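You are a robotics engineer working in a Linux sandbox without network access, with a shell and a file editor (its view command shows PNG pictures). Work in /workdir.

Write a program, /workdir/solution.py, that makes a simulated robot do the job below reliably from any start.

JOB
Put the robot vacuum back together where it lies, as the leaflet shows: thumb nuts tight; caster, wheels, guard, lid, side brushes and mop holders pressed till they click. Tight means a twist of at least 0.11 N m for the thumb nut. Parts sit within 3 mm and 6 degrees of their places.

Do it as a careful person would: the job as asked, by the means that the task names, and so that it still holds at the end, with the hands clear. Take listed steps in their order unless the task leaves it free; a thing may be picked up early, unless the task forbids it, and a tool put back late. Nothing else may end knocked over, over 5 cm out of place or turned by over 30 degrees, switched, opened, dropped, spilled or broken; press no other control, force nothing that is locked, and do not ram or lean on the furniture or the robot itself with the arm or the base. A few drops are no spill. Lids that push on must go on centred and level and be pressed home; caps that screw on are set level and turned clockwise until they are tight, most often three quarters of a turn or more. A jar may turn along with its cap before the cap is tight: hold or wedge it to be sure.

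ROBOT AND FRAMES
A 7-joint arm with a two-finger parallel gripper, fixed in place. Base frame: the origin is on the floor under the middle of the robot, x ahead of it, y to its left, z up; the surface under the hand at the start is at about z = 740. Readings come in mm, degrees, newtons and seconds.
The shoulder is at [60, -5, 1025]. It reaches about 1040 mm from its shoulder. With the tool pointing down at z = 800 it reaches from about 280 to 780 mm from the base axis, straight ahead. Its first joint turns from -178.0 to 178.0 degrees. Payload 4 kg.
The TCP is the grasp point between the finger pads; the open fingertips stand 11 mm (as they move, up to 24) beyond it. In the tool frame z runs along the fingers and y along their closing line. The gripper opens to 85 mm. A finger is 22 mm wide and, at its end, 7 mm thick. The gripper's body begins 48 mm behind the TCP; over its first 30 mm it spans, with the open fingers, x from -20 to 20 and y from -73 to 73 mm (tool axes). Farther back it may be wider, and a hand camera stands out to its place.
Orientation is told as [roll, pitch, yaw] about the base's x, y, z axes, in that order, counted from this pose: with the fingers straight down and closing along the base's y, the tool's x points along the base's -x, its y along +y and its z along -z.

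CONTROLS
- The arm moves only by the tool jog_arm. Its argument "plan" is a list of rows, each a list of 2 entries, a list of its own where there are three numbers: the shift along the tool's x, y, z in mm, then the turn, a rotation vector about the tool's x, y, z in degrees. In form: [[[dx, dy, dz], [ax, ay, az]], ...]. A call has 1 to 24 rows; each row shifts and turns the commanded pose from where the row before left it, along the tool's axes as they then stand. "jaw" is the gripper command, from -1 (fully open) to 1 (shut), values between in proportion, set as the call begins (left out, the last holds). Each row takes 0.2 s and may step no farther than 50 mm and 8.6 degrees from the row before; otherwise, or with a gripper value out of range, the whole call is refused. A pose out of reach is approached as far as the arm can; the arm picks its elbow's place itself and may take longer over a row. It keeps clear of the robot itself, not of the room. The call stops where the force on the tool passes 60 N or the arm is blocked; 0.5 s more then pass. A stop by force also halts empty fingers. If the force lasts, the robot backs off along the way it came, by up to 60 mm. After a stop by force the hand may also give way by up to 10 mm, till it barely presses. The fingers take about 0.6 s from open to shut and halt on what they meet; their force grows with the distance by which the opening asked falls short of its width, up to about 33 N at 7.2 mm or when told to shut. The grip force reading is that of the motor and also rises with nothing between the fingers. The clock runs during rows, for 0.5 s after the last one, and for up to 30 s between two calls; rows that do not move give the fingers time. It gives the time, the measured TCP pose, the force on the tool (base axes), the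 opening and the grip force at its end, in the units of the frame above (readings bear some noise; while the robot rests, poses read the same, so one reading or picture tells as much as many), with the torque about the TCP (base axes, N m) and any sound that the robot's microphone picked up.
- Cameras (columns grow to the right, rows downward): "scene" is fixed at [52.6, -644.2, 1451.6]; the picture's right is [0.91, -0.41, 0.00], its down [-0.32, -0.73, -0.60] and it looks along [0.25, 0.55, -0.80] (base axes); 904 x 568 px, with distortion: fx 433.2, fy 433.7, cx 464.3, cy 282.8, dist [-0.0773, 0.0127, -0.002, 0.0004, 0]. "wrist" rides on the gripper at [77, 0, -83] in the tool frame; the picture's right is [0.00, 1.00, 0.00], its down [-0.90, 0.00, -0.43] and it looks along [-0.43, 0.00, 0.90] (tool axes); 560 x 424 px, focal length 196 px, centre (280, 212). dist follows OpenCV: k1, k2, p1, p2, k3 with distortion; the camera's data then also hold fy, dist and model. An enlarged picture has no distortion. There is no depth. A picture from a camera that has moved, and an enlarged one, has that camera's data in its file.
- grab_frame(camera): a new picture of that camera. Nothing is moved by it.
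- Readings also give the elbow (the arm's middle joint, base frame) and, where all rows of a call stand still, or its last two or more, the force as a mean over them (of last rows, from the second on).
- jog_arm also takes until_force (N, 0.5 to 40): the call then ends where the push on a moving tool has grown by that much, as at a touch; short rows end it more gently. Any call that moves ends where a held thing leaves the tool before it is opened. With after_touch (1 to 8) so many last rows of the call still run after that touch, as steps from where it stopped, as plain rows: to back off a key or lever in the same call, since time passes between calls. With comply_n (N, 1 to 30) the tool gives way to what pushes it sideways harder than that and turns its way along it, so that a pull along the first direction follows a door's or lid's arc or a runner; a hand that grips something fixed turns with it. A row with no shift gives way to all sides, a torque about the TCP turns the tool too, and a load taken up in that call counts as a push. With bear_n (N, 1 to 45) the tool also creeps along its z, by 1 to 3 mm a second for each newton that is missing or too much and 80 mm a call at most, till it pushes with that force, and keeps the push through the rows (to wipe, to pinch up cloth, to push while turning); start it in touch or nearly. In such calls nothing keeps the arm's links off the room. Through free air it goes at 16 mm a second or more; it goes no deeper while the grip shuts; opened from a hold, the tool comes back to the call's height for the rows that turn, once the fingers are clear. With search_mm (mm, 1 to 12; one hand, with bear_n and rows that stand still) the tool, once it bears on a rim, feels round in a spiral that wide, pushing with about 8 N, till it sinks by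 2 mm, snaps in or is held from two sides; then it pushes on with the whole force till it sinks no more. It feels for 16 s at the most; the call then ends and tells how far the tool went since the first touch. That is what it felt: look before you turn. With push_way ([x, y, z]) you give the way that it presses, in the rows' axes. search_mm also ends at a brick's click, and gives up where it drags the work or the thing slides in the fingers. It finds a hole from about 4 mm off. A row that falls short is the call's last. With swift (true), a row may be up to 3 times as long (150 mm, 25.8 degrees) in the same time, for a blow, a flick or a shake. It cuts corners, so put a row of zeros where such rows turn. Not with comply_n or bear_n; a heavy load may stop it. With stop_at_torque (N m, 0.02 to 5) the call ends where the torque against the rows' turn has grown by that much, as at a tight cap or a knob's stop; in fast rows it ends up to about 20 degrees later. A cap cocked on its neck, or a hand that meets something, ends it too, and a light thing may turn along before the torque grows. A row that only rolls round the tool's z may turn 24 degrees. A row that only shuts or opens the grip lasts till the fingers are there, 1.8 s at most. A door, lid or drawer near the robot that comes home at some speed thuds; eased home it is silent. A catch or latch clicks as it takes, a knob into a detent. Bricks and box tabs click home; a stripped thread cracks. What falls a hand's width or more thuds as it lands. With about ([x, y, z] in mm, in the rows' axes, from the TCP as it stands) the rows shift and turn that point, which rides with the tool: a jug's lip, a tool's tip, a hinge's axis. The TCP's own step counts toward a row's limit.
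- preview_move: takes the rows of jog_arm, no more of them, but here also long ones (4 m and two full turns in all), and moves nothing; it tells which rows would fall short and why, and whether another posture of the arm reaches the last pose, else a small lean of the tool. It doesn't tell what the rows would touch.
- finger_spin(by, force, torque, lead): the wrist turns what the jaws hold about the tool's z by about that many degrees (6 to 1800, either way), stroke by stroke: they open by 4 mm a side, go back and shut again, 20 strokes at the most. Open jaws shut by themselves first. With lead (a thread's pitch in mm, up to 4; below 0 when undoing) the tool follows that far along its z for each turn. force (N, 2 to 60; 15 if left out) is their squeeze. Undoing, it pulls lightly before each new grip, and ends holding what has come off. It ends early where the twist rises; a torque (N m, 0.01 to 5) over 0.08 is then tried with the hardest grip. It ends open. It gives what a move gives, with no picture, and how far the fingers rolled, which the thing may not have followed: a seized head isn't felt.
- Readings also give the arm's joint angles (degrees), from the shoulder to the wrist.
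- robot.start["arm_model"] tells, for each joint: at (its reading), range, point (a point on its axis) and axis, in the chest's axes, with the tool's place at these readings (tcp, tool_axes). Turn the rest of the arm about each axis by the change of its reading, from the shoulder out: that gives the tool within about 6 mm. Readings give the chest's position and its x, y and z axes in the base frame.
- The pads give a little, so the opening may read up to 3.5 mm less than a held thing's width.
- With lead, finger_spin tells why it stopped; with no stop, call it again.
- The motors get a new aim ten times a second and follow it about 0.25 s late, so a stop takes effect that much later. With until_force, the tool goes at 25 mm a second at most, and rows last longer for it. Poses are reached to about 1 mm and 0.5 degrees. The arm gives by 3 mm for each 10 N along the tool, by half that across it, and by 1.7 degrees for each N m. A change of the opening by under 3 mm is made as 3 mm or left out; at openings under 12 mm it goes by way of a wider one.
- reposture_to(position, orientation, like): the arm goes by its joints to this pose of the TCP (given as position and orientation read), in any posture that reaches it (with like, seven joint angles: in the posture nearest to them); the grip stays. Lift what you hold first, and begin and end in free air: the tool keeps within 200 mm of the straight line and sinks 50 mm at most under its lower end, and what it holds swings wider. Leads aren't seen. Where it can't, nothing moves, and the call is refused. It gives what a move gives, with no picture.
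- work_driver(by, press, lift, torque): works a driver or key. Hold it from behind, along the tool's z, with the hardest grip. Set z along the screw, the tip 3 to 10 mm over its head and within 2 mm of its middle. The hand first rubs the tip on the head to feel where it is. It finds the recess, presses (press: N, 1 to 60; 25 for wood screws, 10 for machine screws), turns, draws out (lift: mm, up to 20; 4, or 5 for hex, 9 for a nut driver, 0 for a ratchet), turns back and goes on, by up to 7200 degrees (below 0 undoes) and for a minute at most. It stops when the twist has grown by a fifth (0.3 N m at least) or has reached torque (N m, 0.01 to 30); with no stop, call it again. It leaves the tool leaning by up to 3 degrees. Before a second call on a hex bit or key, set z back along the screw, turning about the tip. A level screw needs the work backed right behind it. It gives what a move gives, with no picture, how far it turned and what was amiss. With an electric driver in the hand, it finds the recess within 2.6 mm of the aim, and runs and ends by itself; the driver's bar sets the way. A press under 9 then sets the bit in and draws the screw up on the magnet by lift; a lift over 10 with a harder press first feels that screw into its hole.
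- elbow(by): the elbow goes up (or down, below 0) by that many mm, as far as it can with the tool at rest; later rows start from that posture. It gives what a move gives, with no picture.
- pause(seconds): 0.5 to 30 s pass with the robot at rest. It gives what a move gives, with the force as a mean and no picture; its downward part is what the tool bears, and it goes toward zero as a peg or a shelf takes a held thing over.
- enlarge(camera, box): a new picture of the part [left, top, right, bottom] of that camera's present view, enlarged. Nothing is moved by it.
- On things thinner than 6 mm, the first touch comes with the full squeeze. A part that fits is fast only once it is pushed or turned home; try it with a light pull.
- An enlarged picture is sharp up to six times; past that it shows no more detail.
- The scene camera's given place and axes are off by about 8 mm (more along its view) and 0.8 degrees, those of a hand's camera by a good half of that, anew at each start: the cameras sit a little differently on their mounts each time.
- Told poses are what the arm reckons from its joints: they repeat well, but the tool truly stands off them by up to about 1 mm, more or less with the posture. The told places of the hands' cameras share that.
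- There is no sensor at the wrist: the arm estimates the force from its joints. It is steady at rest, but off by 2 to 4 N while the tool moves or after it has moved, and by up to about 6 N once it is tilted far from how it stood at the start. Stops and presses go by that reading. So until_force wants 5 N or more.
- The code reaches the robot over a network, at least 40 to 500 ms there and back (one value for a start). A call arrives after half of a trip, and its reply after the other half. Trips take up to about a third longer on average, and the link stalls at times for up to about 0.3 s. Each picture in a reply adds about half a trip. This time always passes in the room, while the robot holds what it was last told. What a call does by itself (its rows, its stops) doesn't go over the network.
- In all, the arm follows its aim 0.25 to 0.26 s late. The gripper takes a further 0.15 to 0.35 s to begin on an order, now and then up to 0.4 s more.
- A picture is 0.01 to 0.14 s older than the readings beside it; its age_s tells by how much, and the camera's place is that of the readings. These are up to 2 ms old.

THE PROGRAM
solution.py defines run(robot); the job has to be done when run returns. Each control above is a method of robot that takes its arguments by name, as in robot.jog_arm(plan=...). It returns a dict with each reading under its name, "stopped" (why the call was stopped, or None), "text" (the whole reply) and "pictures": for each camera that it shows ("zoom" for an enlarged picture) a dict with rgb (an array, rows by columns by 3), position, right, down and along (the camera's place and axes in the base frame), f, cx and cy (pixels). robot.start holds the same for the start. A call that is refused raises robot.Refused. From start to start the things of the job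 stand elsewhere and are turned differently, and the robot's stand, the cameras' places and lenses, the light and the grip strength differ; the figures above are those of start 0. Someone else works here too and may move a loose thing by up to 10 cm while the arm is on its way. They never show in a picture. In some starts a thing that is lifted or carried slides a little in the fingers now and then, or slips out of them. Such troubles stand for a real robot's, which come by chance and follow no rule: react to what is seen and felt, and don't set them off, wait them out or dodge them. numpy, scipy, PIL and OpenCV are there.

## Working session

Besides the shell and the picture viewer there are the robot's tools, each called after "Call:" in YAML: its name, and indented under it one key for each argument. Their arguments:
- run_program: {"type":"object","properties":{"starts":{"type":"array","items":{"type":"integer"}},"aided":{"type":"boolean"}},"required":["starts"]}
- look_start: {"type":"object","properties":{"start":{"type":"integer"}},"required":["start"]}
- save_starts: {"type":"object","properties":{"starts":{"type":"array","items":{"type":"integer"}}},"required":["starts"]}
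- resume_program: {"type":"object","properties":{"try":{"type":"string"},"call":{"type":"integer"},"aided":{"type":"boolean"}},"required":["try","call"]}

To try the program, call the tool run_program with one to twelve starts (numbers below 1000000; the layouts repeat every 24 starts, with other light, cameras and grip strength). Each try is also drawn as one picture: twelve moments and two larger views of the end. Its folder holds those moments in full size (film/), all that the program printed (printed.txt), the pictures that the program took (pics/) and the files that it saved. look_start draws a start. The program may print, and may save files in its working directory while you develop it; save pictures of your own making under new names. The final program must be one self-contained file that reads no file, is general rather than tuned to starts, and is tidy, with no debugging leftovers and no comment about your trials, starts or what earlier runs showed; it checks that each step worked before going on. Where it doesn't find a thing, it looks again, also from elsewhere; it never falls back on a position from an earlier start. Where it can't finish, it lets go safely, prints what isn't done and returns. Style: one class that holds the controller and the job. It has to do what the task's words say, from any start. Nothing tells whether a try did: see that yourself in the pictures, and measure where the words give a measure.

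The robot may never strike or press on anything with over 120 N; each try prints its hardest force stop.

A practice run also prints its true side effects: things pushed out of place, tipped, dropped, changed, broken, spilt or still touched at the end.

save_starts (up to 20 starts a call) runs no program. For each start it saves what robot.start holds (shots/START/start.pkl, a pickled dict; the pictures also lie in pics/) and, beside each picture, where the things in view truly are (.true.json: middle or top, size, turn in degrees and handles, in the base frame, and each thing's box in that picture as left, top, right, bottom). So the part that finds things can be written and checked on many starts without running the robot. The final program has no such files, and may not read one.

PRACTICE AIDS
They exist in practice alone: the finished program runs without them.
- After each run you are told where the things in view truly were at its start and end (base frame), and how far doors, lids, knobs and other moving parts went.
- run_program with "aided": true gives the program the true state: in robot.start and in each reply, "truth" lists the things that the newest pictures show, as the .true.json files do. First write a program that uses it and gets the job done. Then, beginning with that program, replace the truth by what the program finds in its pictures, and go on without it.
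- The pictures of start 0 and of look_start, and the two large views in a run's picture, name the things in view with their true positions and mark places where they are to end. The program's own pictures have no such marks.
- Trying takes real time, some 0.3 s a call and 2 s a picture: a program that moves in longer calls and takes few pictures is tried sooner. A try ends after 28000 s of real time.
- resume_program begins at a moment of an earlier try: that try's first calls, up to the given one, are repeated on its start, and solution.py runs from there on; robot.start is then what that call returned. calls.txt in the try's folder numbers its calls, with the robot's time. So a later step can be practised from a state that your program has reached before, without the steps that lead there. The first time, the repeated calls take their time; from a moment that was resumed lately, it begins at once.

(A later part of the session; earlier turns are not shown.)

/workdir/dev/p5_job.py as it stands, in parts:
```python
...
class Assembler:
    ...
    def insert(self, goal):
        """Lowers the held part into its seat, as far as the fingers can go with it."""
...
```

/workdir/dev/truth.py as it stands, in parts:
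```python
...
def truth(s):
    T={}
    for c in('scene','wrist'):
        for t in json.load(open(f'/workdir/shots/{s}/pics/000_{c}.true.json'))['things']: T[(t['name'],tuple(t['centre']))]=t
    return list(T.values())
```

```bash
cd /workdir; cat dev/p4_plan.py; cat dev/runner.py dev/tracer.py; cat solution.py
```

```text
from p3_sight import *  #DEV


# ---------------------------------------------------------------- grasps

PAD_INSET = 6.0
SLACK = 12.0


def grasps_of(sort):
    """The tool poses, in a part's frame, that take it by one of its grips.

    tilt is the fingers' lean about their closing line. skew is a twist that the part loses as they close.
    """
    found = []
    for hold in sort.grips:
        for yaw in range(0, 360, 15) if hold.yaw is None else (hold.yaw, hold.yaw + 180):
            for tilt in range(-135, 136, 15):
                axes = pointing(yaw - 90, tilt)
                sine, cosine = np.sin(np.radians(tilt)), np.cos(np.radians(tilt))
                corner = -np.sign(sine) * min(5.0, 10 * abs(sine), 10 * abs(cosine))
                drop = PAD_INSET * cosine + (11 - abs(corner)) * abs(sine)
                point = np.r_[hold.point[:2], max(hold.point[2], hold.floor + drop)]
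                local = pose(point - axes @ (corner, 0, fingertip(hold.width) - PAD_INSET), axes)
                found += [Record(local=local, width=hold.width, tilt=tilt, skew=skew,
                                 opening=min(OPEN, hold.width + SLACK + 1.1 * abs(skew)),
                                 seats=hold.seats and skew == 0 and abs(tilt) <= (0 if sort.name == "thumb nut" else 15),
                                 cost=0.02 * hold.width + abs(skew) + 3 * (not hold.seats))
                          for skew in ((0,) if hold.yaw is None or hold.width > 62 else (0, 12, -12, 24, -24))]
    return found


def taking(grasp, frame):
    """The tool pose at which a grasp closes on a part."""
    tool = frame @ grasp.local
    pad = apply(tool, (0, 0, fingertip(grasp.width) - PAD_INSET))
    return flat(*pad, grasp.skew) @ pose(-pad) @ tool


def backed(tool, distance):
    return shifted(tool, -distance * tool[:3, 2])


def lean_of(tool):
    return np.degrees(np.arccos(np.clip(-tool[2, 2], -1, 1)))


def faces_down(tool):
    """Whether the fingers point more or less down, with their closing line level."""
    return tool[2, 2] < -0.24 and abs(tool[2, 1]) < 0.2


def strain(arm, tool):
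    """How awkward it is to work at a tool pose; infinite where it or the pose over it is out of reach."""
    joints = posture(arm, tool)
    if joints is None or posture(arm, shifted(tool, 45 * UP)) is None:
        return np.inf
    return 0.3 * lean_of(tool) + 0.02 * abs(joints[6]) + 0.03 * abs(joints[4]) + 6 * max(-tool[2, 0], 0)


def hand_gap(things, floor, tools, opening):
    """The least distance between the hand, at any of these poses, and the things or the level floor."""
    balls = hand_balls(opening)
    points, radii = np.vstack([apply(tool, balls[:, :3]) for tool in tools]), np.tile(balls[:, 3], len(tools))
    near_tips = radii < 10
    return min((clearance(things, points) - radii).min(), (points[:, 2] - radii - floor + 6 * near_tips).min())


def seat_poses(sort, vacuum, place):
    """All poses in which a part sits at this place of the vacuum."""
    step = sort.period or 15
    return [vacuum @ flat(*place, sort.level, sort.yaw + yaw) for yaw in range(0, 360, step)]
import sys,time,pickle,json,os,collections,traceback
from p5_job import *
import tracer
class Proxy:
    def __init__(s,r,n=0): s._r=r; s.n=n; s.start=r.start; s.Refused=r.Refused
    def __getattr__(s,k):
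        f=getattr(s._r,k)
        def g(**kw):
            out=f(**kw); s.n+=1; return out
        return g
BY={k.name:k for k in KINDS}
def save(a,tag):
    d={k:v for k,v in a.__dict__.items() if k not in('robot','grasps')}
    pickle.dump((a.robot.n,d),open(f'ck_{tag}.pkl','wb')); tracer.log('#### checkpoint',tag,'call',a.robot.n)
def load(robot,path):
    n,d=pickle.load(open(path,'rb')); a=Assembler.__new__(Assembler); a.__dict__.update(d); a.robot=Proxy(robot,n)
    a.grasps={k.name:grasps_of(k) for k in KINDS}
    for p in a.loose+a.seated:
        p.kind=BY[p.kind.name]
        if hasattr(p,'seat'): p.seat[2,3]=p.kind.level
    return a
STEPS=[(k,p) for k in KINDS for p in k.seats]
def go(*a,**k):
    try: go2(*a,**k)
    except Exception: print(traceback.format_exc()[-700:])
def go2(robot,ck=None,first=0,last=20):
    if ck: a=load(robot,ck)
    else:
        a=Assembler(Proxy(robot)); a.calibrate(); a.map_room(); a.survey()
        c=collections.Counter(p.kind.name for p in a.loose)
        print('cpu',round(time.process_time()),'wrong counts',{k.name:c[k.name] for k in KINDS if c[k.name]!=len(k.seats)})
    for i in range(first,last):
        save(a,i); k,p=STEPS[i]
        try: a.fit_part(k,p)
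        except RuntimeError as e: print(i,k.name,e); break
    save(a,last); print('cpu',round(time.process_time()))
    if not a.held: trace('view',a,a.look_at(a.vacuum[:3,3],300,350))
import numpy as np, pickle, cv2
from p4_plan import *
from PIL import Image
np.set_printoptions(suppress=True,precision=2,linewidth=200)
LOG=open('log.txt','a'); N=[0]; CALLS=[0]
def fmt(a):
    if isinstance(a,(float,np.floating)): return '%.2f'%a
    if isinstance(a,np.ndarray): return '['+' '.join('%.2f'%x for x in a.ravel())+']'
    return str(a)
def log(*a): print(*map(fmt,a),file=LOG,flush=True)
def overlay(view,things,others=()):
    im=np.ascontiguousarray(view.rgb).copy()
    for m,f in things:
        if not len(m.edges): continue
        p,_,rim=visible_edges(view,m,f,[*view.hand,*[t for t in things if t[1] is not f]])
        for q,r in zip(project(view,p)-.5,rim): cv2.circle(im,(int(round(q[0]*16)),int(round(q[1]*16))),10,(255,0,255) if r else (0,255,0),-1,cv2.LINE_AA,4)
    return im
def trace(what,*a):
    if what=='note': log('##',*a)
    elif what=='reply':
        s=a[0]; r=s.state
        log('   t%.0f'%r['time'],np.array(r['position']),'lean %.0f'%lean_of(s.tool),'F',np.array(r['ft_force']),'w',r['grip_width'],r['finger_force'],'j3 %.0f j7 %.0f'%(r['joint angles'][2],r['joint angles'][6]),
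            'err %.1f'%norm(difference(s.tool,s.aim)),(r['stopped'] or '')[:150],{k:v for k,v in r.items() if k not in ('stopped','text','time','position','orientation','ft_force','moment','grip_width','finger_force','joint angles','elbow','chest position','chest axes','pictures','truth','mean force',"joints allow a turn about the tool's z of")} or '')
    elif what=='view':
        s,view=a[:2]; N[0]+=1; things=s.things()
        if s.held: things.append((s.held.kind.model,view.tool@s.held.local))
        im=overlay(view,things); Image.fromarray(im).save('v%03d.jpg'%N[0],quality=90); log('   view',N[0])
import sys; sys.path.insert(0,'/workdir/dev')
from runner import *
def run(robot): go(robot,None,0,3)
```

```bash
cd /workdir; cat dev/p5_job.py
```

```text
from p4_plan import *  #DEV
from tracer import trace  #DEV


# ---------------------------------------------------------------- the job

class Assembler:
    """Drives the arm, keeps track of what lies where, and does the leaflet's steps one by one."""

    def __init__(self, robot):
        self.robot, self.state = robot, robot.start
        self.arm = arm_sizes(robot.start)
        self.aim = self.tool
        self.lens, self.balance = np.eye(4), 1 / DECK_TINT
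        self.camera = make_view(robot.start["pictures"]["wrist"], self.lens, self.balance)
        self.mount = inverse(self.tool) @ self.camera.told
        self.table = 740.0
        self.vacuum = self.outline = self.held = None
        self.fixtures, self.loose, self.seated, self.sounds = [], [], [], []
        self.grasps = {sort.name: grasps_of(sort) for sort in KINDS}

    # ------------------------------------------------------------ state

    @property
    def tool(self):
        told = Rotation.from_euler("xyz", self.state["orientation"], degrees=True).as_matrix()
        return pose(self.state["position"], told @ np.diag([-1.0, 1.0, -1.0]))

    @property
    def opening(self):
        return float(np.clip(self.state["grip_width"], 0, OPEN))

    def fitted(self):
        return [(part.kind.model, self.vacuum @ part.seat) for part in self.seated]

    def forget(self, part):
        self.loose = [other for other in self.loose if other is not part]

    def things(self, but=None):
        """All that is known to stand in the room, as (shape, pose)."""
        if self.vacuum is None:
            return []
        return [(VACUUM, self.vacuum), *self.fixtures, *self.fitted(),
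                *[(part.kind.model, part.frame) for part in self.loose if part is not but]]

    # ------------------------------------------------------------ moving

    def take_in(self, reply):
        self.state = reply
        trace("reply", self)  #DEV
        if reply["stopped"] or norm(difference(self.tool, self.aim)) > 4:
            self.aim = self.tool

    def send(self, poses, opening=None, **options):
        """Runs through the tool poses; returns whether nothing stopped the arm."""
        if opening is not None:
            options["jaw"] = float(np.clip(1 - 2 * opening / OPEN, -1, 1))
        poses = [step for start, goal in zip([self.aim, *poses], poses) for step in straight(start, goal)]
        for first in range(0, len(poses), 24):
            rows = []
            for goal in poses[first:first + 24]:
                step, self.aim = inverse(self.aim) @ goal, goal
                rows.append([step[:3, 3].round(4).tolist(), rotvec(step[:3, :3]).round(4).tolist()])
            self.take_in(self.robot.jog_arm(plan=rows, **options))
            if self.state["stopped"] or self.aim is not goal:
                return False
        return True

    def line(self, goal, stride=48.0, **options):
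        return self.send(straight(self.aim, goal, stride), **options)

    def touch(self, goal, force, stride=1.5):
        """Creeps toward the goal; returns whether something was met on the way."""
        return not self.line(goal, stride, until_force=force)

    def settle(self, goal, within=0.4):
        """Corrects the arm's aim until the measured pose is close to the goal."""
        for _ in range(5):
            error = difference(goal, self.tool)
            if norm(error[:2]) < within and abs(error[2]) < 2 * within and norm(error[3:]) < within:
                break
            target = nudged(self.aim, error)
            self.send([*straight(self.aim, target), target])

    def set_fingers(self, opening):
        self.send([self.aim] * 4, opening)

    def gap_along(self, tools):
        """The least distance of the hand and what it holds from anything known."""
        things = self.things()
        gap = hand_gap(things, self.table, tools, self.opening)
        if self.held:
            points = np.vstack([apply(tool @ self.held.local, self.held.kind.model.hull) for tool in tools])
            gap = min(gap, clearance(things, points).min(), points[:, 2].min() - self.table)
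        return gap

    def raised(self, tool, height, radius):
        """The pose lifted to that height over the table and drawn in to that radius, or as the reach demands."""
        numbers = around_shoulder(self.arm, tool)
        numbers[1] = min(numbers[1], radius)
        numbers[2] = max(numbers[2], self.table + height - self.arm.shoulder[2])
        for inward in (0, 15, -15, 30, -30, 60, -60, 100, -100, -150):
            trial = from_shoulder(self.arm, numbers - inward * np.eye(6)[1])
            if posture(self.arm, trial, 12) is not None:
                return trial
        return from_shoulder(self.arm, numbers)

    def travel(self, goal, opening=None):
        """Goes to a pose in free air, on the lowest way round the shoulder that clears everything."""
        best = None
        for height, radius in ((130, 1e3), (170, 1e3), (170, 600), (230, 1e3), (230, 500), (340, 500)):
            first, last = self.raised(self.aim, height, radius), self.raised(goal, height, radius)
            middle = swing(self.arm, first, last)
            merit = min(self.gap_along([first, *middle]), 18) - 9 * any(posture(self.arm, tool) is None for tool in middle)
            if best is None or merit > best[0]:
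                best = merit, [first, *middle]
            if merit >= 18:
                break
        path = best[1]
        while path:
            piece, path = (path, []) if len(path) < 16 else (path[:12], path[12:])
            if not self.send(piece, opening):
                raise RuntimeError("the arm was stopped on its way")
            if abs(self.state["joint angles"][2]) > 22 and posture(self.arm, self.aim) is not None:
                self.unwind(self.aim)
        if not self.send([goal, goal]):
            raise RuntimeError("the arm was stopped on its way")

    def unwind(self, goal):
        """Goes to a pose in free air by the joints, into the posture with the elbow up."""
        angles = Rotation.from_matrix(goal[:3, :3] @ np.diag([-1.0, 1.0, -1.0])).as_euler("xyz", degrees=True)
        reply = self.robot.reposture_to(position=goal[:3, 3].tolist(), orientation=angles.tolist(),
                                        like=posture(self.arm, goal).tolist())
        self.aim = goal
        self.take_in(reply)

    # ------------------------------------------------------------ looking

    def picture(self, point=None, size=None):
        """A wrist picture that shows about size mm round point, or all that the camera sees."""
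        half = np.array(self.camera.rgb.shape[1::-1]) / 2
        centre, zoom = half, 1.0
        if point is not None:
            local = apply(inverse(self.tool @ self.mount @ self.lens), point)
            zoom = np.clip(2 * half[1] * local[2] / (self.camera.f * size), 1, 6)
            centre = np.clip(half + self.camera.f * local[:2] / local[2], half / zoom, 2 * half - half / zoom)
        edges = np.r_[centre - half / zoom, centre + half / zoom].round().astype(int).tolist()
        view = make_view(self.robot.enlarge(camera="wrist", box=edges)["pictures"]["zoom"], self.lens, self.balance)
        view.tool = view.told @ inverse(self.mount)
        view.hand = [(hand_shape(self.opening), view.tool)]
        return view

    def viewpoint(self, point, distance, twist=0.0):
        """A free pose in which the camera sees point from about that far, as steeply as the reach allows."""
        bearing = heading(point - self.arm.shoulder)
        choices = [(slant, farther) for slant in range(-40, 65, 5) for farther in (0, 60, 120, 240, 400)]
        for slant, farther in sorted(choices, key=lambda choice: abs(choice[0]) + choice[1] / 4):
            lean = turn(turn(UP, bearing)[:, 1], -slant)
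            axes = lean @ pointing(bearing + twist, 10.5)
            tool = pose(point + (distance + farther) * lean[:, 2] - axes @ self.mount[:3, 3], axes)
            if (posture(self.arm, tool, 14) is not None and tool[2, 3] > self.table + 120
                    and around_shoulder(self.arm, tool)[1] > 260 and abs(wrap(heading(tool[:3, 3]) - bearing)) < 90
                    and hand_gap(self.things(), self.table, [tool], OPEN) > 25):
                return tool
        raise RuntimeError("there is no place to look from")

    def look_at(self, point, distance, size, twist=0.0):
        self.travel(self.viewpoint(point, distance, twist), OPEN)
        return self.picture(point, size)

    def lookout(self, bearing, lean):
        """A pose high over everything that stands on the table."""
        return from_shoulder(self.arm, np.r_[bearing, 450 + 5 * lean, 100 + lean, 0, -lean, 0])

    def find_vacuum(self):
        for bearing in (0, -45, 45, -90, 90):
            self.unwind(self.lookout(bearing, 5))
            view = self.picture()
            seeds = [self.arm.shoulder + turn(UP, bearing) @ (430, side, 0) for side in (-300, 0, 300)]
            frames = [flat(*seed[:2], self.table + DECK_HEIGHT, yaw) for seed in seeds for yaw in range(0, 360, 15)]
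            frame, _, share = best_overlap(sketch(view, frames[24][:3, 3], 5), VACUUM, frames, 180, 15)
            if share > 0.45:
                view = self.look_at(frame[:3, 3], 380, 400)
                frame, _, share = best_overlap(sketch(view, frame[:3, 3], 3), VACUUM, [frame], 80, 10)
                trace("note", "vacuum", share)  #DEV
                if share > 0.5:
                    return frame, view
        raise RuntimeError("the vacuum is not to be seen")

    def calibrate(self):
        """Finds the vacuum, and learns from it the camera's tint and its true place on the hand."""
        frame, view = self.find_vacuum()
        plain = [(x, y, 0) for x in (-55, 55) for y in (-100, -75, 75, 100)]
        tint = np.median(sample(view, view.smooth, apply(frame, plain)), axis=0)
        self.balance = tint.mean() / tint * DECK_TINT
        views = [view] + [self.look_at(frame[:3, 3], 260, 340, twist) for twist in (60, 120, 0, -60, -120)]
        self.lens, self.vacuum = calibrate(views, frame, None)
        self.table = self.vacuum[2, 3] - DECK_HEIGHT
        trace("note", "lens", difference(self.lens, np.eye(4)), self.vacuum[:3, 3])  #DEV
        spot = apply(self.vacuum, (-60, 62, 0))
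        tool = pose(spot + fingertip(0) * UP, pointing(heading(spot - self.arm.shoulder)))
        self.travel(shifted(tool, 16 * UP), 0)
        if not self.touch(shifted(tool, -16 * UP), 8):
            raise RuntimeError("the deck is not where it is seen")
        self.lens, self.vacuum = calibrate(views, frame, self.tool[2, 3] - fingertip(0))
        self.table = self.vacuum[2, 3] - DECK_HEIGHT
        trace("note", "lens", difference(self.lens, np.eye(4)), self.vacuum[:3, 3])  #DEV

    def map_room(self):
        """Finds the table's edges, the leaflet and the wall behind it."""
        bearing = heading(self.vacuum[:3, 3] - self.arm.shoulder)
        views = []
        for side, lean in ((-55, 0), (-45, 32), (0, 32), (0, 0), (45, 32), (55, 0)):
            self.travel(self.lookout(bearing + side, lean))
            views.append(self.picture())
        self.outline = table_outline(views, np.r_[self.vacuum[:2, 3], self.table])
        frames = [flat(*self.vacuum[:2, 3], self.table, bearing + side) @ flat(260, 0, 0, yaw - side)
                  for side in (-40, 0, 40) for yaw in range(-48, 49, 12)]
        coarse = sketch(views[2], frames[13][:3, 3], 9, self.things())
        frame = best_overlap(coarse, LEAFLET, frames, 170, 12)[0]
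        frame, _, share = best_overlap(coarse, LEAFLET, [frame], 80, 12)
        frame, support = fit(views[1:5], LEAFLET, frame, (20, 20, 0.1, 0.01, 0.01, 5), self.things(), (25, 15, 8, 4, 2))
        trace("note", "leaflet", frame[:3, 3], heading(frame[:3, 0]), share, support, self.outline.ravel())  #DEV
        if share > 0.3:
            self.fixtures.append((LEAFLET, frame))
        sides = [(start + end) / 2 for start, end in zip(self.outline, np.roll(self.outline, 1, 0))]
        outward = unit(np.array(sides) - self.outline.mean(0))
        back = (outward @ frame[:2, 0]).argmax()
        self.fixtures.append((WALL, flat(*sides[back], self.table, heading(outward[back]))))

    def notice(self, view):
        """Brings the list of loose parts up to date with a picture of the table."""
        centre = on_plane(view, np.array(view.rgb.shape[1::-1]) / 2, self.table)[0]
        for part in list(self.loose):
            model = part.kind.model
            if in_picture(view, project(view, apply(part.frame, model.hull))).mean() > 0.9:
                others = self.things(part)
                frame, area, share = overlap(sketch(view, part.frame[:3, 3], 2, others), model, part.frame, 8)
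                frame, support = fit_lying(view, part.kind, frame, others)
                if share > 0.45 and support > 0.35:
                    part.frame, part.trust = frame, share + support
                elif not hidden(view, model, part.frame, others):
                    trace("note", "forget", part.kind.name, share, support)  #DEV
                    self.forget(part)
        coarse = sketch(view, centre, 2, self.things())
        coarse.classes.flat[inside(self.outline, on_plane(coarse, coarse.pixels, self.table)) < 4] = MIXED
        for colour in (SKY, BLUE, GREEN, RED, PURPLE, TEAL, YELLOW, DARK, LIGHT):
            for middle in patches(coarse, colour):
                point = on_plane(coarse, middle, self.table + 10)[0]
                if clearance(self.things(), point[None])[0] > 5:
                    part = recognise(view, coarse, colour, point - 10 * UP, self.things())
                    if part:
                        self.loose.append(part)
                        blank_out(coarse, [(part.kind.model, part.frame)])
        trace("view", self, view)  #DEV

    def survey(self, twist=0.0):
        """Looks over the whole table, piece by piece."""
        corner, sides = self.outline[0], sorted(self.outline[[1, 3]] - self.outline[0], key=norm)
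        counts = [int(np.ceil(norm(side) / 280)) for side in sides]
        for row in range(counts[1]):
            for column in range(counts[0])[::-1 if row % 2 else 1]:
                point = corner + sides[0] * (column + 0.5) / counts[0] + sides[1] * (row + 0.5) / counts[1]
                if norm(point - self.arm.shoulder[:2]) < 1120:
                    self.notice(self.look_at(np.r_[point, self.table], 420, 470, twist))

    # ------------------------------------------------------------ planning

    def fits(self, tool, grasp, things, margin):
        """Whether the opened hand has room at a tool pose and on its way there."""
        return hand_gap(things, self.table, [tool, backed(tool, 22), backed(tool, 50)], grasp.opening) > margin

    def free_spots(self, part):
        """Bare places on the table within easy reach, the roomiest first."""
        steps = np.arange(-700.0, 701, 20)
        points = np.array([(x, y, self.table + 8) for x in steps for y in steps]) + self.arm.shoulder * (1, 1, 0)
        radius = np.linalg.norm(points[:, :2] - self.arm.shoulder[:2], axis=1)
        chosen = (radius > 330) & (radius < 640) & (inside(self.outline, points) > 110)
        chosen &= np.linalg.norm(points[:, :2] - self.vacuum[:2, 3], axis=1) < 560
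        points, radius = points[chosen], radius[chosen]
        room = clearance(self.things(part), points, 120.0)
        merit = room - 0.08 * np.abs(radius - 490) - 0.02 * np.linalg.norm(points - part.frame[:3, 3], axis=1)
        spots = []
        for index in np.argsort(-merit):
            if room[index] > 30 and all(norm(points[index] - spot) > 70 for spot in spots):
                spots.append(points[index])
            if len(spots) == 4:
                break
        return [spot - 8 * UP for spot in spots]

    def next_move(self, part, frame, place, stops, margin):
        """The best grasp of a part lying at frame and where to take it, if it gets home with that many stops."""
        sort, things = part.kind, self.things(part)
        if stops == 0:
            goals = seat_poses(sort, self.vacuum, place) if frame[2, 2] > 0.9 else []
        else:
            lying = frame[:3, :3] if stops > 1 else EYE
            goals = [resting(sort.model, turn(UP, yaw) @ lying, spot)
                     for spot in self.free_spots(part) for yaw in range(0, 360, 20)]
        picks = [(grasp.cost + strain(self.arm, taking(grasp, frame)), grasp)
                 for grasp in self.grasps[sort.name] if goals and (stops or grasp.seats) and faces_down(frame @ grasp.local)
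                 and faces_down(goals[0] @ grasp.local)]
        picks = sorted((pick for pick in picks if pick[0] < np.inf), key=lambda pick: pick[0])
        picks = islice((pick for pick in picks if self.fits(taking(pick[1], frame), pick[1], things, margin)), 10)
        options = [(cost + strain(self.arm, goal @ grasp.local) + (0.05 * index if stops else 0), index, grasp)
                   for cost, grasp in picks for index, goal in enumerate(goals)]
        dead_ends = set()
        for cost, index, grasp in sorted(options, key=lambda option: option[0]):
            goal = goals[index]
            if cost == np.inf or index in dead_ends:
                continue
            if stops == 0:
                if self.fits(shifted(goal, (sort.entry - sort.level) * UP) @ grasp.local, grasp, things, 1.0):
                    return Record(grasp=grasp, goal=goal, final=True)
            elif self.fits(goal @ grasp.local, grasp, things, margin + 3):
                if (clearance(things, apply(goal, sort.model.hull)).min() > 12
                        and self.next_move(part, goal, place, stops - 1, margin)):
                    return Record(grasp=grasp, goal=goal, final=False)
                dead_ends.add(index)
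        return None

    def plan(self, part, place):
        for margin in (4.0, 1.0):
            for stops in range(3):
                move = self.next_move(part, part.frame, place, stops, margin)
                if move:
                    return move
        raise RuntimeError("the hand cannot get at it")

    # ------------------------------------------------------------ handling

    def best_known(self, sort):
        return max((part for part in self.loose if part.kind is sort), key=lambda part: part.trust, default=None)

    def approach(self, sort, place):
        """Goes over a loose part of this kind and plans its next move from a close picture."""
        for _ in range(6):
            part = self.best_known(sort)
            if part is None:
                raise RuntimeError("it is not to be seen")
            move = self.plan(part, place)
            planned = taking(move.grasp, part.frame)
            self.travel(shifted(backed(planned, 45), 30 * UP), OPEN)
            self.notice(self.picture(apply(part.frame, sort.model.middle), 2 * sort.model.radius + 130))
            tool = taking(move.grasp, part.frame)
            if (any(other is part for other in self.loose) and norm(difference(tool, planned)) < 12
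                    and self.fits(tool, move.grasp, self.things(part), 0.5)):
                return part, move
        raise RuntimeError("it does not lie still")

    def take(self, part, grasp):
        """Closes the fingers on a part and lifts it."""
        tool = taking(grasp, part.frame)
        self.send([backed(tool, 40), backed(tool, 32), backed(tool, 28), backed(tool, 26)], grasp.opening)
        self.settle(backed(tool, 26), 0.8)
        self.touch(tool, 10, 4)
        short = (tool[:3, 3] - self.tool[:3, 3]) @ tool[:3, 2]
        if short > 3:
            self.line(backed(tool, 50))
            raise RuntimeError("the fingers met something")
        self.set_fingers(max(grasp.width - part.kind.squeeze, 0))
        trace("note", "gripped", part.kind.name, grasp.width, self.opening, self.state["finger_force"])  #DEV
        self.held = Record(kind=part.kind, local=inverse(grasp.local), width=self.opening)
        self.held.local[2, 3] += short
        self.forget(part)
        self.send([shifted(self.aim, height * UP) for height in (5, 15, 45)])

    def check_hold(self, view):
        """Measures how the part sits in the fingers."""
        held = self.held
        frame, support = fit([view], held.kind.model, view.tool @ held.local,
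                             (2.5, 1.5, 1.5, 1, 3, 2 if held.kind.period else 0.01), (), (3.5, 2.2, 1.3, 0.8, 0.5), view.tool[:3, :3])
        local = inverse(view.tool) @ frame
        trace("note", "hold", difference(local, held.local), support)  #DEV
        held.local = local
        trace("view", self, view)  #DEV

    def check_vacuum(self, view):
        """Measures where the vacuum is as seen from this very posture."""
        others = self.fitted() + ([(self.held.kind.model, view.tool @ self.held.local)] if self.held else [])
        frame, support = fit([view], VACUUM, self.vacuum, (1.5, 1.5, 0.5, 0.02, 0.02, 0.5), others)
        trace("note", "vacuum", difference(frame, self.vacuum), support)  #DEV
        self.vacuum = flat(*frame[:3, 3], heading(frame[:3, 0]))
        trace("view", self, view)  #DEV

    def look_at_hold(self):
        model = self.held.kind.model
        self.check_hold(self.picture(apply(self.tool @ self.held.local, model.middle), 2 * model.radius + 30))

    def let_go(self, room=8.0):
        """Opens the fingers a little and draws them back."""
        width, self.held = self.held.width, None
        self.set_fingers(min(width + room + 2, OPEN))
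        self.send([backed(self.aim, 8), backed(self.aim, 30), shifted(backed(self.aim, 35), 15 * UP)])

    def set_down(self, goal):
        """Stands the held part on the table."""
        sort = self.held.kind
        self.travel(shifted(goal, 45 * UP) @ inverse(self.held.local))
        self.look_at_hold()
        tool = goal @ inverse(self.held.local)
        self.line(shifted(tool, 6 * UP), 20)
        self.touch(shifted(tool, -3 * UP), 6)
        self.let_go()
        self.loose.append(Record(kind=sort, frame=goal, trust=3.0))

    def insert(self, goal):
        """Lowers the held part into its seat, as far as the fingers can go with it."""
        sort = self.held.kind
        seat = inverse(self.vacuum) @ goal

        def tool_at(height):
            return self.vacuum @ shifted(seat, (height - sort.level) * UP) @ inverse(self.held.local)

        self.travel(tool_at(sort.entry + 38))
        for height in (sort.entry + 5, sort.entry + 3):
            self.look_at_hold()
            self.check_vacuum(self.picture(apply(self.vacuum, np.r_[seat[:2, 3], 0]), 240))
            self.settle(tool_at(height))
        tip = apply(inverse(self.held.local), (0, 0, fingertip(self.opening)))[2]
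        lowest = max(sort.level - 3, 2 - tip) if sort.press else sort.level - 3

        def level():
            return (inverse(self.vacuum) @ self.tool @ self.held.local)[2, 3]

        self.touch(shifted(self.aim, (lowest - level()) * UP), 8)
        trace("note", "lowered", level(), lowest)  #DEV
        if level() > max(sort.entry - 2.5, lowest + 1):
            self.send([self.aim] * 3, bear_n=12, search_mm=3)
            self.aim = self.tool
            trace("note", "searched", level(), self.state["text"])  #DEV
            if level() > lowest + 1:
                self.touch(shifted(self.aim, (lowest - level()) * UP), 12)
                trace("note", "lowered", level(), lowest)  #DEV
        if sort.click and not sort.press:
            self.send([self.aim] * 12, bear_n=35)
            self.aim = self.tool
            trace("note", "pressed", level(), self.state["text"])  #DEV
        if sort.name == "thumb nut":
            self.take_in(self.robot.finger_spin(by=1800, force=20, torque=0.15, lead=1.0))
            self.aim = self.tool
            trace("note", "spun", level(), self.state["text"])  #DEV
        axes = self.tool[:3, :3]
        self.let_go()
        part = Record(kind=sort, seat=seat)
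        if sort.press:
            self.push_home(part)
        self.seated.append(part)

    def push_home(self, part):
        sort = part.kind
        opening, top = sort.press
        frame = self.vacuum @ part.seat
        sides = [heading(frame[:3, 1]) + yaw for yaw in (0, 180)]
        tools = [pose(apply(frame, (0, 0, top + fingertip(opening))), pointing(side)) for side in sides]
        tool = min(tools, key=lambda tool: strain(self.arm, tool) + norm(difference(tool, self.aim)[3:]) / 100)
        height = sort.entry - sort.level
        self.send([shifted(tool, (height + 14) * UP)] * 3, opening)
        self.line(shifted(tool, (height - 2) * UP))
        self.touch(shifted(tool, -12 * UP), 35 if sort.click else 12, 2.5)
        trace("note", "pushed", self.tool[2, 3] - tool[2, 3], self.state["text"])  #DEV
        self.line(shifted(tool, (height + 14) * UP))

    def fit_part(self, sort, place):
        for _ in range(4):
            part, move = self.approach(sort, place)
            trace("note", "move", sort.name, "final", move.final, "tilt", move.grasp.tilt, "skew", move.grasp.skew)  #DEV
            self.take(part, move.grasp)
            if move.final:
                self.insert(move.goal)
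                return
            self.set_down(move.goal)
```

View /workdir/start0/pics/000_scene.png

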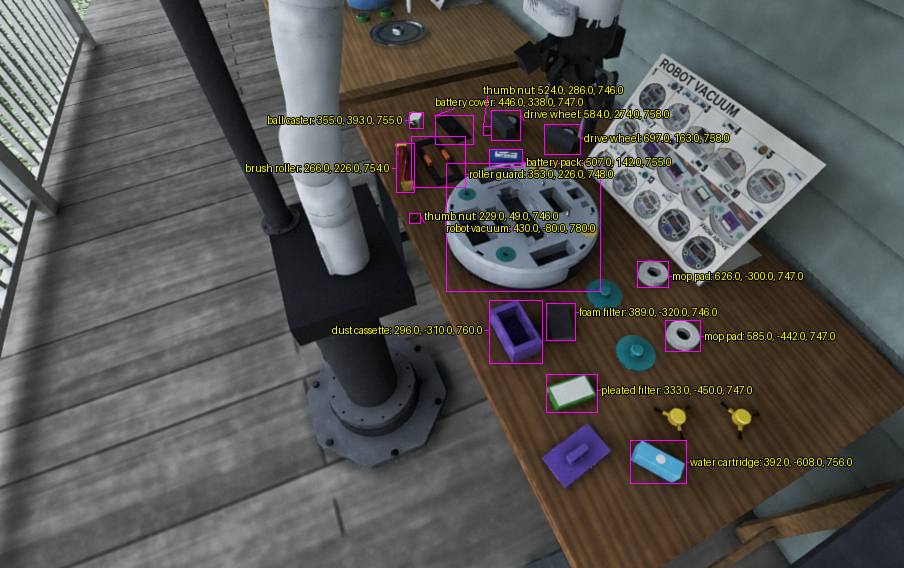

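```bash
cd /workdir; ls runs; ls runs/012_start0 | head -80; cat dev/lg.sh dev/replay.py dev/vis.py dev/mont.py dev/truth.py; cat runs/012_start0/printed.txt; bash dev/lg.sh 012 | cut -c1-260 | head -70
```

```text
002_start0
004_start0
005_start0
006_start0
007_start0
008_start0
009_start1
009_start17
009_start21
009_start4
009_start6
009_start7
010_start0
010_start17
010_start21
010_start4
011_start0
012_start0
calls.txt
ck_0.pkl
ck_1.pkl
ck_2.pkl
ck_3.pkl
film
film.png
log.txt
pics
printed.txt
solution.py
v001.jpg
v002.jpg
v003.jpg
v004.jpg
v005.jpg
v006.jpg
v007.jpg
v008.jpg
v009.jpg
v010.jpg
v011.jpg
v012.jpg
v013.jpg
v014.jpg
v015.jpg
v016.jpg
v017.jpg
v018.jpg
v019.jpg
v020.jpg
v021.jpg
v022.jpg
v023.jpg
v024.jpg
v025.jpg
v026.jpg
v027.jpg
v028.jpg
v029.jpg
v030.jpg
v031.jpg
v032.jpg
v033.jpg
v034.jpg
v035.jpg
v036.jpg
#!/bin/bash
# compact log: notes only
grep -h '##\|stopped\|sound\|reach' $1/log.txt | cut -c1-${2:-200}
import sys,os,time; sys.path.insert(0,'/workdir/dev'); os.makedirs('/tmp/rp',exist_ok=True); os.chdir('/tmp/rp')
from vis import *
from runner import *
import p3_sight,p5_job
class Dummy: start={}; Refused=KeyError
def world(run,ck='0'):
    a=load(Dummy(),f'/workdir/runs/{run}/ck_{ck}.pkl')
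    a.fixtures=[(LEAFLET if len(m.edges) else WALL,f) for m,f in a.fixtures]
    return a
def view_of(a,p,opening=85):
    v=make_view(p,a.lens,a.balance); v.tool=v.told@inverse(a.mount); v.hand=[(hand_shape(opening),v.tool)]; return v
def tiles(run,a):
    return [pic(f) for f in sorted(glob.glob(f'/workdir/runs/{run}/pics/*_zoom.png')) if int(os.path.basename(f)[:3])<=a.robot.n+1][13:]
import sys,pickle,glob; sys.path.insert(0,'/workdir/dev')
from p3_sight import *
from PIL import Image
PAL=np.array([(150,100,50),(30,30,30),(230,230,230),(255,0,0),(255,255,0),(0,200,0),(0,150,150),(100,200,255),(0,0,255),(160,0,255),(0,0,0),(255,128,128),(90,90,90)],np.uint8)
def grid(ims,cols,out='/tmp/m.png',scale=1):
    ims=[cv2.resize(np.ascontiguousarray(i),None,fx=scale,fy=scale,interpolation=cv2.INTER_AREA if scale<1 else cv2.INTER_NEAREST) for i in ims]
    h=max(i.shape[0] for i in ims); w=max(i.shape[1] for i in ims)
    W=np.zeros((h*((len(ims)+cols-1)//cols),w*cols,3),np.uint8)
    for k,i in enumerate(ims): W[k//cols*h:k//cols*h+i.shape[0],k%cols*w:k%cols*w+i.shape[1]]=i
    Image.fromarray(W).save(out)
def data(s): return pickle.load(open(f'/workdir/runs/009_start{s}/data.pkl','rb'))
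def overlay(view,things,scale=1,others=()):
    im=cv2.resize(view.rgb,None,fx=scale,fy=scale,interpolation=cv2.INTER_CUBIC)
    for m,f in things:
        if not len(m.edges): continue
        p,_,rim=visible_edges(view,m,f,others)
        for q,r in zip(project(view,p)*scale-.5,rim): cv2.circle(im,(int(round(q[0]*16)),int(round(q[1]*16))),12,(255,0,255) if r else (0,255,0),-1,cv2.LINE_AA,4)
    return im
import json,os
def pic(f):
    j=json.load(open(f[:-4]+'.json')); j=j.get('camera_data',j)
    j['rgb']=np.array(Image.open(f).convert('RGB')); return j
def zooms(run): return [pic(f) for f in sorted(glob.glob(f'/workdir/runs/{run}/pics/*_zoom.png'))]
import sys,glob
from PIL import Image,ImageDraw
def mont(files,cols,out,scale=1.0,rot=0,label=True):
    ims=[Image.open(f).convert('RGB').rotate(rot,expand=True) for f in files]
    w,h=int(ims[0].width*scale),int(ims[0].height*scale)
    W=Image.new('RGB',(w*cols,h*((len(ims)+cols-1)//cols)))
    for i,(im,f) in enumerate(zip(ims,files)):
        k=min(w/im.width,h/im.height); im=im.resize((int(im.width*k),int(im.height*k)),Image.LANCZOS)
        if label: ImageDraw.Draw(im).text((3,3),f.split('/')[-1][:-4],fill=(255,255,0))
        W.paste(im,((i%cols)*w,(i//cols)*h))
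    W.save(out)
if __name__=='__main__':
    mont(sys.argv[4:],int(sys.argv[1]),'/tmp/m.png',float(sys.argv[2]),int(sys.argv[3]))
import json,numpy as np
def truth(s):
    T={}
    for c in('scene','wrist'):
        for t in json.load(open(f'/workdir/shots/{s}/pics/000_{c}.true.json'))['things']: T[(t['name'],tuple(t['centre']))]=t
    return list(T.values())
cpu 15 wrong counts {'battery cover': 2, 'foam filter': 2, 'pleated filter': 0, 'drive wheel': 1}
cpu 16grep: 012/log.txt: No such file or directory
```

```bash
cd /workdir; bash dev/lg.sh runs/012_start0 230 | head -70; cat /tmp/a.py; python3 -c "
import sys; sys.path.insert(0,'dev')
from truth import *
for t in truth(0): print({k:v for k,v in t.items() if k!='box'})
" | cut -c1-330; ls shots
```

```text
## vacuum 0.78
## lens [-2.51 -0.47 -1.39 -0.14 0.27 -0.08] [430.00 -79.40 806.47]
   t50 [370.10 -17.30 829.80] lean 0 F [-1.00 -0.60 -0.40] w 0.00 22.80 j3 -0 j7 0 err 15.3 stopped in row 15: the force on the tool changed by as much as was asked; the commanded pose now lies on the row's line, as far along as t
## lens [-2.50 -0.68 -0.77 -0.14 0.27 -0.08] [429.93 -79.39 805.82]
## leaflet [690.49 -154.74 739.65] 2.07 0.81 0.67 [919.93 -779.39 919.93 820.61 204.93 820.61 204.93 -779.39]
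## forget pleated filter 0.87 0.31
## forget drive wheel 0.41 0.83
#### checkpoint 0 call 103
## move water cartridge final True tilt 0 skew 0
## gripped water cartridge 26 25.80 27.10
## hold [0.62 0.53 0.51 0.10 0.89 0.13] 0.97
## vacuum [0.26 0.13 -0.06 0.00 0.00 0.00] 0.90
## hold [-0.07 0.01 0.12 -0.03 -0.11 -0.08] 0.95
## vacuum [0.13 0.09 -0.02 0.00 -0.00 -0.01] 0.94
## lowered -16.64 -17.05
   t193 [371.70 -78.50 839.10] lean 0 F [-0.70 0.40 1.20] w 32.70 0.00 j3 -17 j7 2 err 22.3 stopped in row 11: the force on the tool changed by as much as was asked; the commanded pose now lies on the row's line, as far along as t
## pushed 10.29 time: 193.1
stopped in row 11: the force on the tool changed by as much as was asked; the commanded pose now lies on the row's line, as far along as the tool got
#### checkpoint 1 call 129
## move ball caster final False tilt -30 skew 0
## gripped ball caster 30 31.90 32.30
## hold [0.03 0.22 -0.01 0.04 -0.21 -0.06] 0.34
   t223 [320.10 465.00 789.40] lean 30 F [1.40 -0.10 2.20] w 31.50 30.40 j3 8 j7 24 err 11.7 stopped in row 4: the force on the tool changed by as much as was asked; the commanded pose now lies on the row's line, as far along as t
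## move ball caster final True tilt 0 skew 0
## gripped ball caster 30 38.80 32.50
   t236 [325.20 459.00 824.20] lean 0 F [1.00 -0.30 0.00] w 21.30 0.10 j3 1 j7 32 err 0.4 stopped in row 3: the held thing left the tool; the commanded pose is now the measured one {'stopped in row 3': 'the held thing left the too
## hold [0.63 -0.76 -0.07 -0.13 1.41 -0.34] 0.33
## vacuum [-0.22 -0.32 -0.04 0.00 0.00 0.01] 1.00
## hold [2.65 -0.24 0.54 -0.01 -0.73 -0.12] 0.51
## vacuum [0.01 0.17 0.01 -0.00 0.00 0.01] 1.00
## lowered -13.78 -13.66
## pushed -13.29 time: 264.9
#### checkpoint 2 call 180
## forget thumb nut 0.38 0.45
## move battery pack final True tilt 0 skew 0
## gripped battery pack 38 38.00 27.50
## hold [0.53 0.70 1.61 -0.00 0.12 -0.18] 0.87
## vacuum [0.06 -0.07 0.16 0.00 -0.00 0.00] 0.87
## hold [0.02 0.01 -0.02 -0.07 0.00 -0.09] 0.89
## vacuum [-0.05 0.12 -0.07 -0.00 0.00 -0.04] 0.87
## lowered -16.27 -15.34
   t305 [509.90 -78.90 828.00] lean 0 F [0.10 -0.30 2.50] w 34.60 0.20 j3 -19 j7 -5 err 11.1 stopped in row 16: the force on the tool changed by as much as was asked; the commanded pose now lies on the row's line, as far along as 
## pushed -0.88 time: 305.2
stopped in row 16: the force on the tool changed by as much as was asked; the commanded pose now lies on the row's line, as far along as the tool got
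#### checkpoint 3 call 210
import sys; sys.path.insert(0,'/workdir/dev')
from replay import *
run='012_start0'; a=world(run); a.loose=[]
def dbg(k,f,ar,sh,sup):
    if k.name.split()[-1] in sys.argv[1:]: print('   ',k.name,f[:2,3].round(),round(f[2,2]),round(heading(f[:3,0])),round(ar),round(sh,2),round(sup,2))
p3_sight.DEBUG=dbg; ims=[]
for i,p in enumerate(tiles(run,a)):
    v=view_of(a,p); print(i,end=' '); a.notice(v); ims.append(tracer.overlay(v,a.things()))
print([(p.kind.name,p.frame[:2,3].round().tolist(),round(p.trust,2)) for p in a.loose])
grid(ims,5,scale=.7)
{'name': 'robot vacuum', 'centre': [430.0, -80.0, 780.0], 'size': [330.0, 330.0, 80.0], 'yaw': -90.0, 'tilt': 0, 'foot_top_z': [740.0, 820.0]}
{'name': 'battery pack', 'centre': [507.0, 142.0, 755.0], 'size': [76.0, 38.0, 30.0], 'yaw': -31.0, 'tilt': 0, 'foot_top_z': [740.0, 770.0]}
{'name': 'battery cover', 'centre': [446.0, 338.0, 747.0], 'size': [126.0, 50.0, 15.0], 'yaw': -84.0, 'tilt': 0, 'foot_top_z': [740.0, 755.0]}
{'name': 'brush roller', 'centre': [266.0, 226.0, 754.0], 'size': [164.0, 28.0, 28.0], 'yaw': -103.0, 'tilt': 0, 'foot_top_z': [740.0, 767.0]}
{'name': 'water cartridge', 'centre': [392.0, -608.0, 756.0], 'size': [70.0, 26.0, 32.0], 'yaw': -56.0, 'tilt': 0, 'foot_top_z': [740.0, 772.0]}
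{'name': 'dust cassette', 'centre': [296.0, -310.0, 760.0], 'size': [98.0, 56.0, 40.0], 'yaw': -91.0, 'tilt': 0, 'foot_top_z': [740.0, 780.0]}
{'name': 'foam filter', 'centre': [389.0, -320.0, 746.0], 'size': [74.0, 42.0, 12.0], 'yaw': 67.0, 'tilt': 0, 'foot_top_z': [740.0, 752.0]}
{'name': 'pleated filter', 'centre': [333.0, -450.0, 747.0], 'size': [74.0, 42.0, 14.0], 'yaw': -5.0, 'tilt': 0, 'foot_top_z': [740.0, 754.0]}
{'name': 'mop pad', 'centre': [626.0, -300.0, 747.0], 'size': [58.0, 58.0, 14.0], 'yaw': -157.0, 'tilt': 0, 'foot_top_z': [740.0, 754.0]}
{'name': 'mop pad', 'centre': [585.0, -442.0, 747.0], 'size': [58.0, 58.0, 14.0], 'yaw': 56.0, 'tilt': 0, 'foot_top_z': [740.0, 754.0]}
{'name': 'thumb nut', 'centre': [229.0, 49.0, 746.0], 'size': [23.0, 23.0, 12.0], 'yaw': -86.0, 'tilt': 0, 'foot_top_z': [740.0, 752.0]}
{'name': 'thumb nut', 'centre': [524.0, 286.0, 746.0], 'size': [23.0, 23.0, 12.0], 'yaw': 52.0, 'tilt': 0, 'foot_top_z': [740.0, 752.0]}
{'name': 'ball caster', 'centre': [355.0, 393.0, 755.0], 'size': [30.0, 30.0, 41.0], 'yaw': -130.0, 'tilt': 90, 'foot_top_z': [740.0, 770.0]}
{'name': 'drive wheel', 'centre': [697.0, 163.0, 758.0], 'size': [36.0, 88.0, 62.0], 'yaw': 22.0, 'tilt': 90, 'foot_top_z': [740.0, 776.0]}
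{'name': 'drive wheel', 'centre': [584.0, 274.0, 758.0], 'size': [36.0, 88.0, 62.0], 'yaw': 0.0, 'tilt': 90, 'foot_top_z': [740.0, 776.0]}
{'name': 'roller guard', 'centre': [353.0, 226.0, 748.0], 'size': [186.0, 74.0, 16.0], 'yaw': -89.0, 'tilt': 0, 'foot_top_z': [740.0, 756.0]}
0
1
10
11
12
13
14
15
16
17
18
19
2
20
21
22
23
24
25
26
3
30
4
5
6
7
8
9
```

```bash
cd /workdir; python3 dev/mont.py 4 0.75 0 runs/012_start0/v0{01,02,03,04,05,06,07,08,09,10,11,12,13,14,15,16}.jpg
```

```text
(no output)
```

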